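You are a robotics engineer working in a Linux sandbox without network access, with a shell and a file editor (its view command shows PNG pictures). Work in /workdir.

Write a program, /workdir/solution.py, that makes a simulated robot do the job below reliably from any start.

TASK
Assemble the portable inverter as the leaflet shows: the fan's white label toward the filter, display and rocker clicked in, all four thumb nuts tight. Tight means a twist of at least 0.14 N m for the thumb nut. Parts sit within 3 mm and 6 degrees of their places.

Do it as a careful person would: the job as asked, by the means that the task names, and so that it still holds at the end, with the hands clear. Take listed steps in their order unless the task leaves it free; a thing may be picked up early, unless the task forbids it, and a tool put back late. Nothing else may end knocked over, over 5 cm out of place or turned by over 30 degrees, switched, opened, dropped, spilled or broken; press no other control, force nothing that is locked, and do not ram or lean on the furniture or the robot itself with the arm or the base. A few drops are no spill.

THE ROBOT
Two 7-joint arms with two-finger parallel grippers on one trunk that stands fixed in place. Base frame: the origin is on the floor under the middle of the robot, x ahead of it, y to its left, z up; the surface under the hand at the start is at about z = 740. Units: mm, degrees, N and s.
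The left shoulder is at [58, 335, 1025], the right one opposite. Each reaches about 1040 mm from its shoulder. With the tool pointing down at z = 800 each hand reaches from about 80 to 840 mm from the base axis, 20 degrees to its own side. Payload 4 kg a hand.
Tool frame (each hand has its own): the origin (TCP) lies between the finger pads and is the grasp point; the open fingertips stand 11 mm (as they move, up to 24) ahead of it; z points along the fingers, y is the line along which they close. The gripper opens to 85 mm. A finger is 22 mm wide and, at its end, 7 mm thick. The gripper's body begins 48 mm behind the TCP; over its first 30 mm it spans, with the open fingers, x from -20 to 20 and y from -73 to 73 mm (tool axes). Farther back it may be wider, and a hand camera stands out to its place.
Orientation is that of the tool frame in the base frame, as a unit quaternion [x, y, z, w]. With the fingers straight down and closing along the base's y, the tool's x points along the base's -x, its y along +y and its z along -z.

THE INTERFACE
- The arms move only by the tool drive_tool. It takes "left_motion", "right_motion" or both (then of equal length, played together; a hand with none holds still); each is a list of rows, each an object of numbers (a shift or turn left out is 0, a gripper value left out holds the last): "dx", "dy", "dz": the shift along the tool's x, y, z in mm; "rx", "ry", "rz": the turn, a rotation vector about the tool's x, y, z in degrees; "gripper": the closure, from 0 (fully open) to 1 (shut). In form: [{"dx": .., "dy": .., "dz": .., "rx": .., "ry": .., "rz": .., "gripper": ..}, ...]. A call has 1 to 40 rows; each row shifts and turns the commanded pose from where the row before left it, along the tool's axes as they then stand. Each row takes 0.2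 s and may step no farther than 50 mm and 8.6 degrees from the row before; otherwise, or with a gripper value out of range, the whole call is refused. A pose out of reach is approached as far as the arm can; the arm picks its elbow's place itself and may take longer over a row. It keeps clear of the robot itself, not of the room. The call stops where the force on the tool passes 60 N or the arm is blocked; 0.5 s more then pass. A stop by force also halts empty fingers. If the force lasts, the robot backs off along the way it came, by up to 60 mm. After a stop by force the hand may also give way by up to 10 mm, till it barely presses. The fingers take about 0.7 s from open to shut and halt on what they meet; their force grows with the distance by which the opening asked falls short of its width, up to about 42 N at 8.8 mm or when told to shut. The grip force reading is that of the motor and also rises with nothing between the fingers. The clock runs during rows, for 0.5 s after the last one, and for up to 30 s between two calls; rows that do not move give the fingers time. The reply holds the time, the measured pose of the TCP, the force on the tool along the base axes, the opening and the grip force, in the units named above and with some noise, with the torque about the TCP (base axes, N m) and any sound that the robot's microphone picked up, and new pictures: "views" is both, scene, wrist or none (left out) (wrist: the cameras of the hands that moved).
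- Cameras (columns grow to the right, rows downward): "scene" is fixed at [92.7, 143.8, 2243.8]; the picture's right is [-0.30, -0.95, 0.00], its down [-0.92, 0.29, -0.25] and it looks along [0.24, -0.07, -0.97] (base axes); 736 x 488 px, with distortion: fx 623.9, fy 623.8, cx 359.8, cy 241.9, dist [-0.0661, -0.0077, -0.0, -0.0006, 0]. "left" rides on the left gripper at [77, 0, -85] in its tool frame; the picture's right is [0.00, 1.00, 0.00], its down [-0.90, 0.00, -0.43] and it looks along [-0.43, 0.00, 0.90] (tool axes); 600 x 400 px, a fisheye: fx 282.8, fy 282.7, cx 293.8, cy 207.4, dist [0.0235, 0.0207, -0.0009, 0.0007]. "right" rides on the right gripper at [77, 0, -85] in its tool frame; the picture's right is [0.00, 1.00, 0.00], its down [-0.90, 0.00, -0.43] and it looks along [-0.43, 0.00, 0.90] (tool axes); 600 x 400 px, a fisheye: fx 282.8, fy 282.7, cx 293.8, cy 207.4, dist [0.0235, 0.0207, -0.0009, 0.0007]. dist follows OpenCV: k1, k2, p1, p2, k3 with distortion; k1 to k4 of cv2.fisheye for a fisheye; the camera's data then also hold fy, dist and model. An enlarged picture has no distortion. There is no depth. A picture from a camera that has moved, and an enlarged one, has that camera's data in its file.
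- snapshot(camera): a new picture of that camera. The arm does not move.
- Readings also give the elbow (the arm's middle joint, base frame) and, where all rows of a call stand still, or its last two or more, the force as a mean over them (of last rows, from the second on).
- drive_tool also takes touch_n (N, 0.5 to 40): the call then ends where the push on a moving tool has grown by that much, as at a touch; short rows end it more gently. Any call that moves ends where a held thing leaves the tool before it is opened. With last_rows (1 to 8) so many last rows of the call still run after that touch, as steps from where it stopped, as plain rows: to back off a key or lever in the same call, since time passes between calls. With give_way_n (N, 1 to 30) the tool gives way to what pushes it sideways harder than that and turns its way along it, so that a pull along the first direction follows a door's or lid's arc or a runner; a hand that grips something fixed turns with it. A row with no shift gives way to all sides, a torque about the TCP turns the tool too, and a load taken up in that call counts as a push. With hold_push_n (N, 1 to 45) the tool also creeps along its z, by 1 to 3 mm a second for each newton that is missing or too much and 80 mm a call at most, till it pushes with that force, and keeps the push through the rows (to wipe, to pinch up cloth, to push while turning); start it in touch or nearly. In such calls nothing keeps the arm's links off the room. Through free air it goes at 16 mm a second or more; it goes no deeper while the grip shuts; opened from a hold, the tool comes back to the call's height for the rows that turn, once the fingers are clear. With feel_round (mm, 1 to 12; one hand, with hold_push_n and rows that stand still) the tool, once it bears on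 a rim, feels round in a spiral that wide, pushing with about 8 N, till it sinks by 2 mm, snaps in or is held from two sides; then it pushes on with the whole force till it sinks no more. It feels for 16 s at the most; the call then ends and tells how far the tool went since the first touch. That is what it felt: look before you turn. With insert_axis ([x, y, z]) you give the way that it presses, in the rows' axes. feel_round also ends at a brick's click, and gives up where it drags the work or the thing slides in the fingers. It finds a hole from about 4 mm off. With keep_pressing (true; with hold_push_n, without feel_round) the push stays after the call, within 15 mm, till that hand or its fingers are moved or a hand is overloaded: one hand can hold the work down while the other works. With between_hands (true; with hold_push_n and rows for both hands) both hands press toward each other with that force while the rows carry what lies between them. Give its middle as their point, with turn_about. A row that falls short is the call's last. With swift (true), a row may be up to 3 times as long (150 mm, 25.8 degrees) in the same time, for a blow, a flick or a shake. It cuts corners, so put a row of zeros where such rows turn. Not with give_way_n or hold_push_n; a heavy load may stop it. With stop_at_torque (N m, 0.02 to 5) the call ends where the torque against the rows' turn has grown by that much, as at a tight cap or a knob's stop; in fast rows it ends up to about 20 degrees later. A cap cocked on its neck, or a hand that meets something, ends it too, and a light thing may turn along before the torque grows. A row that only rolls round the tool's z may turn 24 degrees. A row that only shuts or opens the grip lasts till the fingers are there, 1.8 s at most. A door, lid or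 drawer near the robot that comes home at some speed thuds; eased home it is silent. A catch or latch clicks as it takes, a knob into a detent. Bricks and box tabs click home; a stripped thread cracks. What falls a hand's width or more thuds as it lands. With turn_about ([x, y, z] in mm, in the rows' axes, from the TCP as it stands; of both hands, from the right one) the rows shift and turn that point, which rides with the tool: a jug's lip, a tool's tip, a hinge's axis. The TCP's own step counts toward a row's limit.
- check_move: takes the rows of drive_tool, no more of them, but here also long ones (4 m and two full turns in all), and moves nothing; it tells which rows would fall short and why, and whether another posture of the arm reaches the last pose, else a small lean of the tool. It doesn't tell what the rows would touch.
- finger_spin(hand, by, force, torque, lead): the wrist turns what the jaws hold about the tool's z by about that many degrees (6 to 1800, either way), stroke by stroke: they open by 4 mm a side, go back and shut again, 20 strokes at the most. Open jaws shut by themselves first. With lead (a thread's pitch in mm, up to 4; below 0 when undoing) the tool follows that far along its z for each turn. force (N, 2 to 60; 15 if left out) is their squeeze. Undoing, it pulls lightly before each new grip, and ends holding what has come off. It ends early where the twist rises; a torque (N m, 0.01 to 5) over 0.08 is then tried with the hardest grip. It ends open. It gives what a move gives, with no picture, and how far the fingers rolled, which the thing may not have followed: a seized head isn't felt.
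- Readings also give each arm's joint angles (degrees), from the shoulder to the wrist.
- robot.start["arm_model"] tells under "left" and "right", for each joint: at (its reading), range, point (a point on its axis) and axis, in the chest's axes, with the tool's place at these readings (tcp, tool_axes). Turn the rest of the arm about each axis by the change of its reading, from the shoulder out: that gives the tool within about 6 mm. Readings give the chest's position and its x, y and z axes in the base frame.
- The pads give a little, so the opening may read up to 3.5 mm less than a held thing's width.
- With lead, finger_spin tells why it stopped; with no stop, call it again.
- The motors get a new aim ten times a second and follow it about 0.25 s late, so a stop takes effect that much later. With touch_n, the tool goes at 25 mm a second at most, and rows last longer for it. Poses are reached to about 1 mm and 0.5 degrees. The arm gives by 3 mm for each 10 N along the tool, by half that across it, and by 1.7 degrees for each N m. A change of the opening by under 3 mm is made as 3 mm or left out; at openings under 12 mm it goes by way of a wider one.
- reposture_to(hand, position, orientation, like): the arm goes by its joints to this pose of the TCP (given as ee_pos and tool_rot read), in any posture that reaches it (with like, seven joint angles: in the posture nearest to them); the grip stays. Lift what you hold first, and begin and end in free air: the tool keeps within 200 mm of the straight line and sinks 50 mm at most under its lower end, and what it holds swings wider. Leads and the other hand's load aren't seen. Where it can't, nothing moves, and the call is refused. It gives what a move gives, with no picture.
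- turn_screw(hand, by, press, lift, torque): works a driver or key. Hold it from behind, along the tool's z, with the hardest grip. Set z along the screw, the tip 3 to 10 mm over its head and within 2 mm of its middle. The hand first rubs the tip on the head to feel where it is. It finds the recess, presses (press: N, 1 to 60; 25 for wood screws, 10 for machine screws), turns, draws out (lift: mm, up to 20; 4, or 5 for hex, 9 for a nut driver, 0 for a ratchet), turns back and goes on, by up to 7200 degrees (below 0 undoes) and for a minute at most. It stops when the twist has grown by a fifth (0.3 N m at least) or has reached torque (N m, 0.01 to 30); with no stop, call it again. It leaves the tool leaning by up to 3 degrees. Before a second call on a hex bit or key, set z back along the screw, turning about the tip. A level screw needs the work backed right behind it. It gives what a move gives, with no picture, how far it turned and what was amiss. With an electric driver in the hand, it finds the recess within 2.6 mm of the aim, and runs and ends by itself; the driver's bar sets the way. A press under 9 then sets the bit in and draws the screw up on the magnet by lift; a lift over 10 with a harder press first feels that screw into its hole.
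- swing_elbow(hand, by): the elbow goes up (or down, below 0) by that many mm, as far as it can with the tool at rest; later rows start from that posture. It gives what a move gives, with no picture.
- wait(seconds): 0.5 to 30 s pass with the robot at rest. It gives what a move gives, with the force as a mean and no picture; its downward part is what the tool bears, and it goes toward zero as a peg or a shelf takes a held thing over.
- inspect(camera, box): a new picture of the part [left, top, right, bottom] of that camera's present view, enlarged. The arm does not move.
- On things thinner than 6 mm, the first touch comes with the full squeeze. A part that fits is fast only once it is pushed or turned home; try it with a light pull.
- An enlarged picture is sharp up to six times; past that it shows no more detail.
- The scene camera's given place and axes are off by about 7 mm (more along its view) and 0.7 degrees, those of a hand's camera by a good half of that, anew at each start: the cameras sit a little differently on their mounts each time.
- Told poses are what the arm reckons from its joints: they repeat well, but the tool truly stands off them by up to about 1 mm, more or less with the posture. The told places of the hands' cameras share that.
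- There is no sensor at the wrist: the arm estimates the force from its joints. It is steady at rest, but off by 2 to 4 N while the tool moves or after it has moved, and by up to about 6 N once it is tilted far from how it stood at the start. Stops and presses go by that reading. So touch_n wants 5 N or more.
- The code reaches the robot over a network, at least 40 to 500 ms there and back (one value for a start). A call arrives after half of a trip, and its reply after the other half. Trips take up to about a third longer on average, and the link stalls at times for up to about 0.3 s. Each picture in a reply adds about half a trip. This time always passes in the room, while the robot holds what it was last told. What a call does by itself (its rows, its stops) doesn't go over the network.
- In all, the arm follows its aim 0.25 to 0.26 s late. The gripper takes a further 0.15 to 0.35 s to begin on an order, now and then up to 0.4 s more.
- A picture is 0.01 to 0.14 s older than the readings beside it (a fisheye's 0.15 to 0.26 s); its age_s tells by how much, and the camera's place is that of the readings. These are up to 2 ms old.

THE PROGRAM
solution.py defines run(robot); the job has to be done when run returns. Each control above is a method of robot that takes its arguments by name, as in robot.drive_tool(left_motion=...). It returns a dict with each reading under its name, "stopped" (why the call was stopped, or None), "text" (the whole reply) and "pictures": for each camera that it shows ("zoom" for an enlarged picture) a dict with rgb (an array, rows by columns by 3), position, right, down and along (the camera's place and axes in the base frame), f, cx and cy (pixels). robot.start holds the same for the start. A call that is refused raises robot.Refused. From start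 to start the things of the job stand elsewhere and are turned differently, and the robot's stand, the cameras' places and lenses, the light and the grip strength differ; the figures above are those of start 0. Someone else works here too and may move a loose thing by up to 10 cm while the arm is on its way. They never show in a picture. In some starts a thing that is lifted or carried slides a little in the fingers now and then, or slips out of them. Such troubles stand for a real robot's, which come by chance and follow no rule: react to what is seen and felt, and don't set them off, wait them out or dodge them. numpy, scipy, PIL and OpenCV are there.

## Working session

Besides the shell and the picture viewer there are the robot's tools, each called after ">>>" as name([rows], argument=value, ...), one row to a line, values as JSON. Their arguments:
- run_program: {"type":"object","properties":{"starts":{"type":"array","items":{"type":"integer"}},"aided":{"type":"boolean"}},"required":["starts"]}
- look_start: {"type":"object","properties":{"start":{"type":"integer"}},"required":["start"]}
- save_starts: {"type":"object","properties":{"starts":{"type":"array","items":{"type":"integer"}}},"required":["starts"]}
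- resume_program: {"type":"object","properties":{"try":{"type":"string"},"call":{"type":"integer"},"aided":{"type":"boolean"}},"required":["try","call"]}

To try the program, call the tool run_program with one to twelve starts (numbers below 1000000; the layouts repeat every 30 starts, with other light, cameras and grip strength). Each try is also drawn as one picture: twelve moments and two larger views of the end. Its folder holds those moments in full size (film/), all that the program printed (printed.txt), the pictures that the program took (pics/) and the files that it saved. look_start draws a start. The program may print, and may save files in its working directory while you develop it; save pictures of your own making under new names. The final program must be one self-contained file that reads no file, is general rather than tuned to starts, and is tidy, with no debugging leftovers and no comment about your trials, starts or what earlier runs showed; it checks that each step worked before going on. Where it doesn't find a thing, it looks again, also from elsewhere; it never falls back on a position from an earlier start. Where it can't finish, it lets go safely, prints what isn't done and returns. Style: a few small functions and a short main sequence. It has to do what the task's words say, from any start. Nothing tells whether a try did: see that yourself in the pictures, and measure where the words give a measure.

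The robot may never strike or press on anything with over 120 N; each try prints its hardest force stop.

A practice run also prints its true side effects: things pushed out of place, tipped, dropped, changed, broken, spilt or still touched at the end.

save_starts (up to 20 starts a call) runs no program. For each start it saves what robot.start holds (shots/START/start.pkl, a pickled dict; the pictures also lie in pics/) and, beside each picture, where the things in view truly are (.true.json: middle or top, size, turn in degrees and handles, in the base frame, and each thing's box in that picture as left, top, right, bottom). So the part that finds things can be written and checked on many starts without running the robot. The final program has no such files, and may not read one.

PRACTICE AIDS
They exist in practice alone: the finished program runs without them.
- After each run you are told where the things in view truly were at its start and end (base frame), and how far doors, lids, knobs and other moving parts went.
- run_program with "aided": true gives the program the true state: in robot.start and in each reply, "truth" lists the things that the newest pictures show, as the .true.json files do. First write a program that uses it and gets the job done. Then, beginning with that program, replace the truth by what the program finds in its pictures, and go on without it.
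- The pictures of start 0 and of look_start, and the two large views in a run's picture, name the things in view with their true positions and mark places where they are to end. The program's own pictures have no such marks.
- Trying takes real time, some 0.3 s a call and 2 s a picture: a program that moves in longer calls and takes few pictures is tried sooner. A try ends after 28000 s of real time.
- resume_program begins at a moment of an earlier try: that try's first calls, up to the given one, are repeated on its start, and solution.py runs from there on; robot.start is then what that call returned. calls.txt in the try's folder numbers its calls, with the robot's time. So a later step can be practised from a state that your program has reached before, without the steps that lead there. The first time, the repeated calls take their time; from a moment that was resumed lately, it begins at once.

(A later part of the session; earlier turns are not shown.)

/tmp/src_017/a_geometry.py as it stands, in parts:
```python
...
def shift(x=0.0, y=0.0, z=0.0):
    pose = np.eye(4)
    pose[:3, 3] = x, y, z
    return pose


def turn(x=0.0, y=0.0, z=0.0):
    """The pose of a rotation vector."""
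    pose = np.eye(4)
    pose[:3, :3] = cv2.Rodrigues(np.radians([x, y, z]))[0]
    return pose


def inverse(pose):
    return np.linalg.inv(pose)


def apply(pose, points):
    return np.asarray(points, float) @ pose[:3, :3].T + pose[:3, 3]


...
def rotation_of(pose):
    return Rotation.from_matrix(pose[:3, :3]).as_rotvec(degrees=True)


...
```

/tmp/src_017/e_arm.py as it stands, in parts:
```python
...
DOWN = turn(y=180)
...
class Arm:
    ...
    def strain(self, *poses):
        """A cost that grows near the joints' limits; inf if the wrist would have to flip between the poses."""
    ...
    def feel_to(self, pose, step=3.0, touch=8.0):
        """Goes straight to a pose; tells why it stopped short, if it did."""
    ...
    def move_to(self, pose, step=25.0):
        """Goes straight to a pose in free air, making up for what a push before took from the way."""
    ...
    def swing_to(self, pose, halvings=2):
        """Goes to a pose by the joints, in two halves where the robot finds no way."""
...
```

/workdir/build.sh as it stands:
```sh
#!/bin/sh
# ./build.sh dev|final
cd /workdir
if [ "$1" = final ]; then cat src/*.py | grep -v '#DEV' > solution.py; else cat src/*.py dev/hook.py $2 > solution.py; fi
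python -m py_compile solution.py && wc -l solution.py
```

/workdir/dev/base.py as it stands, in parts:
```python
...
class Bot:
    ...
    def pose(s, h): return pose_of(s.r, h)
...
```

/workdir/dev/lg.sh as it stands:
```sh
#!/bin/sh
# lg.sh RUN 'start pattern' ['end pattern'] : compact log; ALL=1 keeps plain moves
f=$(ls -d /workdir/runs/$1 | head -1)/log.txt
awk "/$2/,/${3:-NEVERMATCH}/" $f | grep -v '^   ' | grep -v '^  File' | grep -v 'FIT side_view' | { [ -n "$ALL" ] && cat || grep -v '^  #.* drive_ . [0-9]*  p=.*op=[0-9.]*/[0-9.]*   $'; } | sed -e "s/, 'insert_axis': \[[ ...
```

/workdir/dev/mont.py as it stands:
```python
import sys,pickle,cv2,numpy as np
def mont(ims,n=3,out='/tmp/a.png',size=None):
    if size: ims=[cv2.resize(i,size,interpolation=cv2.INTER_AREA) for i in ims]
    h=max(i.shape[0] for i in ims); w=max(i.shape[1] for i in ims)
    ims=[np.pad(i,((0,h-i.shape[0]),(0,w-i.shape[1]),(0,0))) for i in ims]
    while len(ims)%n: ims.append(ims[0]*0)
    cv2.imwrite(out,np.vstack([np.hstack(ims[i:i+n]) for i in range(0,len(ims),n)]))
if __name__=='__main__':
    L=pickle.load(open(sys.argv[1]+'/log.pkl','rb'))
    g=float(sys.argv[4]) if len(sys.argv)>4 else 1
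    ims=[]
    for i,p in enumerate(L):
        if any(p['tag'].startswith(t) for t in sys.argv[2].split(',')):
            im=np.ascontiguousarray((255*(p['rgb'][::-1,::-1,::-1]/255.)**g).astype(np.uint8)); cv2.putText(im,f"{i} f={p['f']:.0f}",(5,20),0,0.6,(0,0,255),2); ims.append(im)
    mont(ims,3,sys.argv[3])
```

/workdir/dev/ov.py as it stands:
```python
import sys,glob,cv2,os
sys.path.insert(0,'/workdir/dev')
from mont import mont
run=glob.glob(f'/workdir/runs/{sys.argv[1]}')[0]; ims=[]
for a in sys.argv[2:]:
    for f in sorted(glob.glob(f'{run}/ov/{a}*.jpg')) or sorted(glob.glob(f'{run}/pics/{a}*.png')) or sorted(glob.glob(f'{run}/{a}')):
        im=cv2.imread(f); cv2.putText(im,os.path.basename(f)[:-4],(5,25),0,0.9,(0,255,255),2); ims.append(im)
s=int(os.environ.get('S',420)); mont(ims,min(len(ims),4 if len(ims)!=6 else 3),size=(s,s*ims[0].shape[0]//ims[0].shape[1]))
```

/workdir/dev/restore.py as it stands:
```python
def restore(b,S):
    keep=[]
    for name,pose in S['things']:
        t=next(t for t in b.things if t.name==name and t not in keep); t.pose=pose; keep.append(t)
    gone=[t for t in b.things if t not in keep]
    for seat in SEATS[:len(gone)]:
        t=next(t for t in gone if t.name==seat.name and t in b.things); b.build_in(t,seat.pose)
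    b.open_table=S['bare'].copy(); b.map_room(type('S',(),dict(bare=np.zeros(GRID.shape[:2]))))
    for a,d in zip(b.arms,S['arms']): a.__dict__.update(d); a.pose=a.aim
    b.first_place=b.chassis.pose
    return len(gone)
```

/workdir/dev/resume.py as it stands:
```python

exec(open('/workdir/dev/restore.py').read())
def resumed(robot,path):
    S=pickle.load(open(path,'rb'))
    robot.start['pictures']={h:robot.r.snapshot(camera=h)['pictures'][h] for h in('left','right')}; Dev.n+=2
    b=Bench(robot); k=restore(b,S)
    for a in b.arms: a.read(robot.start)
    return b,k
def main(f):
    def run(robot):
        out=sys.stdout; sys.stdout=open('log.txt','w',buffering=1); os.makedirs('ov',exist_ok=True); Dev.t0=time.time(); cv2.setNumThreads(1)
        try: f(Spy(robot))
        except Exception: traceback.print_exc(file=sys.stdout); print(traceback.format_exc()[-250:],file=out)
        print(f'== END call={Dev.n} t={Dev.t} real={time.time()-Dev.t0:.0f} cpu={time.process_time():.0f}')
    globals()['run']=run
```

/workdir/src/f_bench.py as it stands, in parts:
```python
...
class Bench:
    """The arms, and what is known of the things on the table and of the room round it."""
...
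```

View /tmp/a.png

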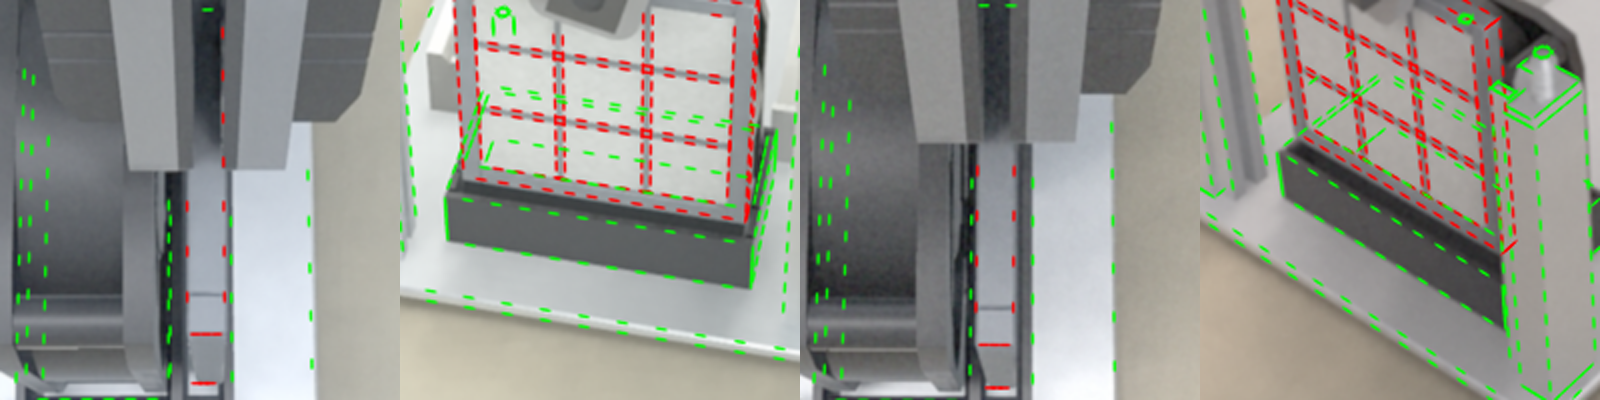

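```bash
cd /workdir && for r in 181 188 185; do ALL=1 W=112 dev/lg.sh "018*$r" 'STEP 9' 'HEIGHT' | tail -9 | grep -v 'HEARD\|FIT\| 1 T10'; done; ALL=1 W=112 dev/lg.sh "018*193" 'STEP 7' 'HEIGHT' | tail -9; S=400 python dev/ov.py '018*193' 393_c 395_c; python dev/sum.py '018*' '017*' | grep -o '\(cover\|rocker\|display\)@[^|]*' | grep H | sed -e 's/@[0-9]*//' -e "s/~'snap'/S/" | cut -c1-70 | sort | tr '\n' '|'
```

```text
 #488 t=978.2 drive_ r 1 T8.0 p=[653.5, 53.6, 866.8] F=[-0.3, 0.5, 1.8] op=32.0/39.5 
 #489 t=980.6 drive_ r 7 T10 p=[654.1, 53.9, 859.8] F=[0.5, 0.9, 6.5] op=32.0/39.5 
 #491 t=983.8 drive_ r 5 T10 p=[654.1, 53.6, 859.3] F=[-2.3, -1.2, 14.0] op=32.0/39.0 
 #492 t=986.5 drive_ r 8 {'hold_push_n': 15} p=[654.1, 53.6, 859.3] F=[-2.7, -1.5, 15.1] op=32.0/39.3 
 #493 t=1003.8 drive_ r 8 {'hold_push_n': 20, 'feel_round': 3} p=[651.5, 50.2, 855.1] F=[-0.6, 1.0, 2.9] op=32.0
 #494 t=1006.4 drive_ r 8 {'hold_push_n': 45} p=[654.0, 51.6, 850.4] F=[-13.9, -8.2, 42.8] op=32.0/39.5 heard: s
HEIGHT rocker True [ 0.44 -2.61 0.13 -2.85 -3.75 -0.58] hold [-0.13 -0.47 0.13 0.05 0.45 0.03]
 #689 t=1186.2 drive_ r 1 T8.0 p=[560.9, 157.2, 868.2] F=[-0.2, 1.0, 1.6] op=24.8/39.6 
 #690 t=1188.2 drive_ r 7 T10 p=[561.4, 158.1, 860.9] F=[-0.8, 0.0, 7.7] op=24.8/39.2 
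 #692 t=1190.5 drive_ r 5 T10 p=[561.3, 158.2, 860.4] F=[-4.3, -2.0, 15.3] op=24.8/39.8 
 #693 t=1192.7 drive_ r 8 {'hold_push_n': 15} p=[561.3, 158.3, 860.4] F=[-3.9, -1.6, 14.3] op=24.8/39.0 
 #694 t=1209.2 drive_ r 8 {'hold_push_n': 20, 'feel_round': 3} p=[560.8, 155.0, 856.7] F=[0.1, 0.6, 1.7] op=24.8
 #695 t=1211.4 drive_ r 8 {'hold_push_n': 45} p=[561.4, 156.6, 851.8] F=[-13.1, -11.6, 42.5] op=25.2/39.8 heard:
HEIGHT rocker True [-1.58 1.2 0.52 2.25 3.36 1.51] hold [-1.1 -0.9 -0.35 -1.86 0.15 -0.24]
 #539 t=768.5 drive_ l 1 T8.0 p=[620.2, 2.5, 864.7] F=[-2.3, -0.5, 2.0] op=31.9/38.4 
 #540 t=770.4 drive_ l 7 T10 p=[620.5, 2.8, 857.9] F=[-1.2, 0.7, 4.7] op=31.9/37.9 
 #542 t=772.8 drive_ l 5 T10 p=[620.5, 2.7, 854.7] F=[-4.4, 2.5, 9.9] op=31.9/38.3 
 #543 t=775.0 drive_ l 8 {'hold_push_n': 15} p=[620.7, 2.6, 853.9] F=[-6.2, 3.5, 15.3] op=31.9/38.7 
 #544 t=777.1 drive_ l 8 {'hold_push_n': 45} p=[620.9, 2.5, 847.2] F=[-14.3, 8.6, 44.5] op=31.9/38.3 heard: snap
HEIGHT rocker True [ 0.81 0.6 -1.83 0.31 -0.68 -0.07] hold [ 0.37 0.2 -0.45 -0.1 -1.01 0.22]
 FIT refit cover v[375, 377] s=0.70 c=0.87 n=[157, 509] d=[ 1.46 -0.16 -1.32 -0.65 -0.49 -0.25]
 #378 t=573.6 drive_ l 1 T8.0 p=[632.0, 149.7, 944.2] F=[-1.1, 0.2, -5.1] op=16.0/44.5 
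 FIT refit cover v[380, 382] s=0.70 c=0.87 n=[160, 504] d=[ 0.59 0.05 0.3 0.07 -0.16 -0.04]
 #383 t=577.8 drive_ l 1 T8.0 p=[631.4, 150.4, 943.7] F=[-1.5, -0.4, -4.6] op=16.0/44.8 
 #384 t=579.8 drive_ l 7 T10 p=[632.1, 150.1, 934.4] F=[-1.0, -0.2, -4.1] op=16.0/44.5 
 #385 t=583.7 drive_ l 16 T10 p=[632.1, 150.7, 872.9] F=[-2.8, -0.3, -2.8] op=16.0/44.6 
 #386 t=585.5 drive_ l 8 T10 p=[632.0, 150.4, 872.6] F=[-2.7, -0.9, -0.8] op=16.0/44.3 STOP stopped in row 6 (le
 #387 t=603.5 drive_ l 8 {'hold_push_n': 20, 'feel_round': 3} p=[629.5, 149.3, 862.2] F=[-0.6, 2.6, 2.9] op=16.0
HEIGHT cover True [ 0.57 -2.39 -0.74 0.05 0.11 0.4 ] hold [ 2.96 -0.02 -0.11 -0.18 -0.3 -0.12]
cover [l15 t0] !feel H(0.6,-2.4,-0.7) E(2.8,2.2) E(2.7,2.1) E(2.7,2.2)|cover [l15 t0] H(0.1,0.6,0.2) E(0.5,0.2) |cover [l15 t0] H(0.1,0.9,0.4) E(0.4,1.4) |cover [l15 t0] H(0.2,0.3,-0.1) E(0.4,-0.1) |cover [l15 t0] H(0.3,-0.7,-0.1) E(0.5,-0.1) |cover [l15 t0] H(0.5,-0.4,0.3) E(0.6,-0.2) |cover [l15 t0] H(0.5,0.3,0.0) E(0.9,-0.5) |cover [l15 t0] H(0.6,-0.5,0.8) E(0.8,0.6) |cover [l15 t15] H(0.3,1.0,0.4) E(0.9,0.2) |display [l31 t0] S H(0.4,0.5,-1.8) E(0.6,-0.1) |display [l31 t0] S H(0.8,0.4,-1.6) E(0.7,-0.1) |display [r31 t0] S H(-0.5,0.2,-1.4) E(0.1,0.1) |display [r31 t0] S H(-0.6,0.5,-1.1) E(0.3,0.3) |display [r31 t0] S H(0.4,-1.8,-0.2) E(0.6,0.2) |display [r31 t0] [l31 t0] S H(-0.3,0.9,-1.9) E(1.3,-1.3) |display [r45 t0] [l31 t0] S H(0.1,1.8,-2.1) E(0.1,0.5) |display [r45 t0] [r31 t0] S H(0.7,-0.7,-0.1) E(0.9,0.4) |rocker !feel S H(-1.6,1.2,0.5) E(0.9,1.0) |rocker [l31 t0] S !feel H(-1.1,0.1,-0.3) E(0.7,0.4) |rocker [l31 t0] S H(0.8,0.6,-1.8) E(1.4,-1.0) |rocker [r24 t0] S H(0.5,-0.7,-0.4) E(0.6,0.6) |rocker [r31 t0] S H(-0.1,0.1,-1.1) E(0.2,0.0) |rocker [r31 t15] !feel S H(0.4,-2.6,0.1) E(1.6,0.5) |
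```

View /tmp/a.png

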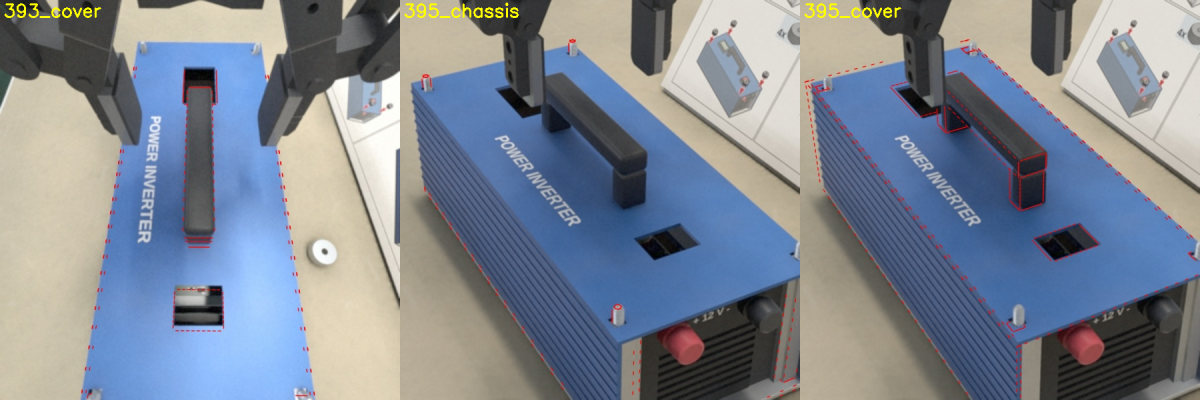

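```bash
cd /workdir && cat dev/resume.py > /tmp/x.py; cat >> /tmp/x.py <<'EOF'
@main
def _(robot):
    b=Bench(robot); a=b.arms[0]; R=np.random.default_rng(int(a.pose[0,3])); l=b.arms[1]; l.swing_to(shift(400,450,1080)@DOWN@turn(z=60))
    P=(0,0,50)
    def res(g): return np.r_[apply(a.pose,P)-apply(g,P),rotation_of(a.pose@inverse(g))]
    n=0
    while n<9:
        g=shift(R.uniform(480,660),R.uniform(-150,130),1000)@turn(z=R.uniform(0,360))@DOWN@turn(y=R.choice([0,15,-15]))
        if a.strain(g,shift(z=50)@g)>3 or g[0,3]>600: continue
        n+=1
        try: a.swing_to(shift(z=50)@g)
        except Exception as e: continue
        a.feel_to(g,5); print('RES 0',res(g))
        g=shift(*R.uniform(-1,1,2))@g; a.feel_to(g,5); print('RES 1',res(g))
        g=shift(z=-4)@g; a.feel_to(g,1.5,10); print('RES 2',res(g))
        for k in range(3):
            bias=a.aim@inverse(a.pose); g=shift(z=-1.5)@g; a.feel_to(bias@g,1.5,10); print('RES',3+k,res(g))
        g=shift(z=-3)@g; a.feel_to(bias@g,1.5,10); print('RES 6',res(g))
        g=shift(z=-6)@g; a.feel_to(bias@g,1.5,10); print('RES 7',res(g))
        a.move_to(shift(z=60)@g)
EOF
./build.sh dev /tmp/x.py
```

```text
1913 solution.py
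```

>>> run_program(starts=[202,203])

```text
start 202: the program ran to its end; ended at 190 s after 91 calls; force stops 0; side effects: none; picture: runs/020_start202/film.png
truly, at the start (base frame, mm): inverter chassis middle [694.0, 166.0, 786.0], turned -75.0 degrees; board rail middle [555.0, 152.0, 749.0], turned -101.0 degrees; board rail middle [474.0, 90.0, 749.0], turned -83.0 degrees; tested circuit board middle [518.0, 401.0, 764.0], turned -171.0 degrees; case fan middle [517.0, -112.0, 770.0], turned -100.0 degrees; air filter middle [694.0, -125.0, 777.0], turned -90.0 degrees; louvred end plate middle [534.0, -376.0, 750.0], turned -148.0 degrees; outlet end plate middle [694.0, -74.0, 785.0], turned -90.0 degrees; inverter cover middle [739.0, 496.0, 795.0], turned -96.0 degrees; thumb nut middle [595.0, -100.0, 746.0], turned 72.0 degrees; thumb nut middle [534.0, -169.0, 746.0], turned 92.0 degrees; thumb nut middle [610.0, -252.0, 746.0], turned 143.0 degrees; thumb nut middle [603.0, -200.0, 746.0], turned -114.0 degrees; display module middle [668.0, -337.0, 749.0], turned 170.0 degrees; power rocker middle [788.0, -51.0, 751.0], turned 131.0 degrees; plate stand middle [694.0, -125.0, 758.0], turned -90.0 degrees
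truly, at the end (base frame, mm): inverter chassis middle [694.0, 166.0, 786.0], turned -75.0 degrees; board rail middle [555.0, 152.0, 749.0], turned -101.0 degrees; board rail middle [474.0, 90.0, 749.0], turned -83.0 degrees; tested circuit board middle [518.0, 401.0, 764.0], turned -171.0 degrees; case fan middle [517.0, -112.0, 770.0], turned -100.0 degrees; air filter middle [694.0, -125.0, 777.0], turned -90.0 degrees; louvred end plate middle [534.0, -376.0, 750.0], turned -148.0 degrees; outlet end plate middle [694.0, -74.0, 785.0], turned -90.0 degrees; inverter cover middle [739.0, 496.0, 795.0], turned -96.0 degrees; thumb nut middle [595.0, -100.0, 746.0], turned 72.0 degrees; thumb nut middle [534.0, -169.0, 746.0], turned 92.0 degrees; thumb nut middle [610.0, -252.0, 746.0], turned 143.0 degrees; thumb nut middle [603.0, -200.0, 746.0], turned -114.0 degrees; display module middle [668.0, -337.0, 749.0], turned 170.0 degrees; power rocker middle [788.0, -51.0, 751.0], turned 131.0 degrees; plate stand middle [694.0, -125.0, 758.0], turned -90.0 degrees

start 203: the program ran to its end; ended at 176 s after 91 calls; force stops 0; side effects: none; picture: runs/020_start203/film.png
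truly, at the start (base frame, mm): inverter chassis middle [682.0, 87.0, 786.0], turned -91.0 degrees; board rail middle [549.0, 171.0, 749.0], turned -121.0 degrees; board rail middle [446.0, 102.0, 749.0], turned 91.0 degrees; tested circuit board middle [482.0, 369.0, 764.0], turned -27.0 degrees; case fan middle [551.0, -79.0, 770.0], turned -83.0 degrees; air filter middle [670.0, -160.0, 777.0], turned -95.0 degrees; louvred end plate middle [479.0, -344.0, 750.0], turned 133.0 degrees; outlet end plate middle [675.0, -109.0, 785.0], turned -95.0 degrees; inverter cover middle [643.0, 409.0, 795.0], turned -93.0 degrees; thumb nut middle [788.0, -138.0, 746.0], turned 98.0 degrees; thumb nut middle [446.0, -110.0, 746.0], turned 6.0 degrees; thumb nut middle [545.0, -239.0, 746.0], turned 177.0 degrees; thumb nut middle [795.0, -256.0, 746.0], turned 132.0 degrees; display module middle [662.0, -371.0, 749.0], turned 146.0 degrees; power rocker middle [491.0, 1.0, 751.0], turned 147.0 degrees; plate stand middle [670.0, -160.0, 758.0], turned -95.0 degrees
truly, at the end (base frame, mm): inverter chassis middle [682.0, 87.0, 786.0], turned -91.0 degrees; board rail middle [549.0, 171.0, 749.0], turned -121.0 degrees; board rail middle [446.0, 102.0, 749.0], turned 91.0 degrees; tested circuit board middle [482.0, 369.0, 764.0], turned -27.0 degrees; case fan middle [551.0, -79.0, 770.0], turned -83.0 degrees; air filter middle [670.0, -160.0, 777.0], turned -95.0 degrees; louvred end plate middle [479.0, -344.0, 750.0], turned 133.0 degrees; outlet end plate middle [675.0, -109.0, 785.0], turned -95.0 degrees; inverter cover middle [643.0, 409.0, 795.0], turned -93.0 degrees; thumb nut middle [788.0, -138.0, 746.0], turned 98.0 degrees; thumb nut middle [446.0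, -110.0, 746.0], turned 6.0 degrees; thumb nut middle [545.0, -239.0, 746.0], turned 177.0 degrees; thumb nut middle [795.0, -256.0, 746.0], turned 132.0 degrees; display module middle [662.0, -371.0, 749.0], turned 146.0 degrees; power rocker middle [491.0, 1.0, 751.0], turned 147.0 degrees; plate stand middle [670.0, -160.0, 758.0], turned -95.0 degrees
```

```bash
cd /workdir && cat > /tmp/r.py <<'EOF'
import glob,re,numpy as np,sys
np.set_printoptions(precision=2,suppress=True,linewidth=200)
D={}
for f in glob.glob(f'runs/{sys.argv[1]}*/log.txt'):
    for l in open(f):
        if m:=re.match(r'RES (\d+) \[(.*)\]',l): D.setdefault(m[1],[]).append(np.array(m[2].split(),float))
for k,v in D.items():
    v=np.array(v); r=np.linalg.norm(v[:,:2],axis=1); print(k,len(v),'xy rms %.2f max %.2f'%(np.sqrt((r**2).mean()),r.max()),'z %.2f+-%.2f'%(v[:,2].mean(),v[:,2].std()),'rot',np.sqrt((v[:,3:]**2).mean(0)))
EOF
python /tmp/r.py 020
```

```text
0 18 xy rms 0.43 max 0.90 z -0.19+-0.27 rot [0.13 0.16 0.15]
1 18 xy rms 0.57 max 0.99 z 0.09+-0.24 rot [0.13 0.14 0.14]
2 18 xy rms 0.45 max 0.78 z 0.22+-0.32 rot [0.13 0.14 0.14]
3 18 xy rms 0.67 max 1.14 z 0.12+-0.34 rot [0.16 0.18 0.2 ]
4 18 xy rms 0.60 max 1.18 z -0.05+-0.33 rot [0.24 0.13 0.2 ]
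5 18 xy rms 0.65 max 1.10 z 0.06+-0.48 rot [0.2 0.2 0.2]
6 18 xy rms 0.66 max 1.02 z -0.09+-0.32 rot [0.19 0.18 0.19]
7 18 xy rms 0.71 max 1.29 z -0.14+-0.32 rot [0.2  0.19 0.19]
```

```bash
cd /workdir && ls && ls src dev runs | head -150 && wc -l src/* && cat build.sh
```

```text
__pycache__
build.sh
dev
pics
runs
shots
solution.py
src
start0
dev:
ba.py
base.py
dims_chassis.txt
dims_parts.txt
e1.py
ed.py
fast.py
hook.py
kin.py
lg.sh
lib.py
lowfits.py
m_chassis.py
m_finger.py
m_parts.py
meas.py
mont.py
mount3.pkl
ov.py
pick.py
plan.sh
reach.py
restore.py
resume.py
shots.py
slides.py
states
sum.py
t_found.py
t_parts.py
t_plan.py
t_survey.py

runs:
003_start3
004_start3
005_start0
006_start17
006_start21
006_start26
006_start6
007_start3
008_start100
008_start104
009_start100
009_start104
009_start109
009_start114
010_start100
011_start100
012_start100
013_start100
014_start120
014_start121
014_start122
014_start123
014_start124
014_start125
014_start126
014_start127
014_start128
014_start129
014_start131
014_start132
015_start133
015_start135
015_start136
015_start137
015_start138
015_start140
015_start141
015_start142
015_start143
015_start145
015_start146
015_start147
016_start137
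016_start141
016_start142
016_start146
016_start148
016_start149
017_start153
017_start154
017_start156
017_start172
018_start181
018_start182
018_start183
018_start185
018_start186
018_start187
018_start188
018_start193
018_start197
018_start202
018_start203
018_start206
019_start186
020_start202
020_start203

src:
a_geometry.py
b_models.py
c_edges.py
d_find.py
e_arm.py
f_bench.py
g_plan.py
h_steps.py
i_job.py
  169 src/a_geometry.py
  260 src/b_models.py
  227 src/c_edges.py
  158 src/d_find.py
  160 src/e_arm.py
  273 src/f_bench.py
  163 src/g_plan.py
  124 src/h_steps.py
  256 src/i_job.py
 1790 total
#!/bin/sh
# ./build.sh dev|final
cd /workdir
if [ "$1" = final ]; then cat src/*.py | grep -v '#DEV' > solution.py; else cat src/*.py dev/hook.py $2 > solution.py; fi
python -m py_compile solution.py && wc -l solution.py
```

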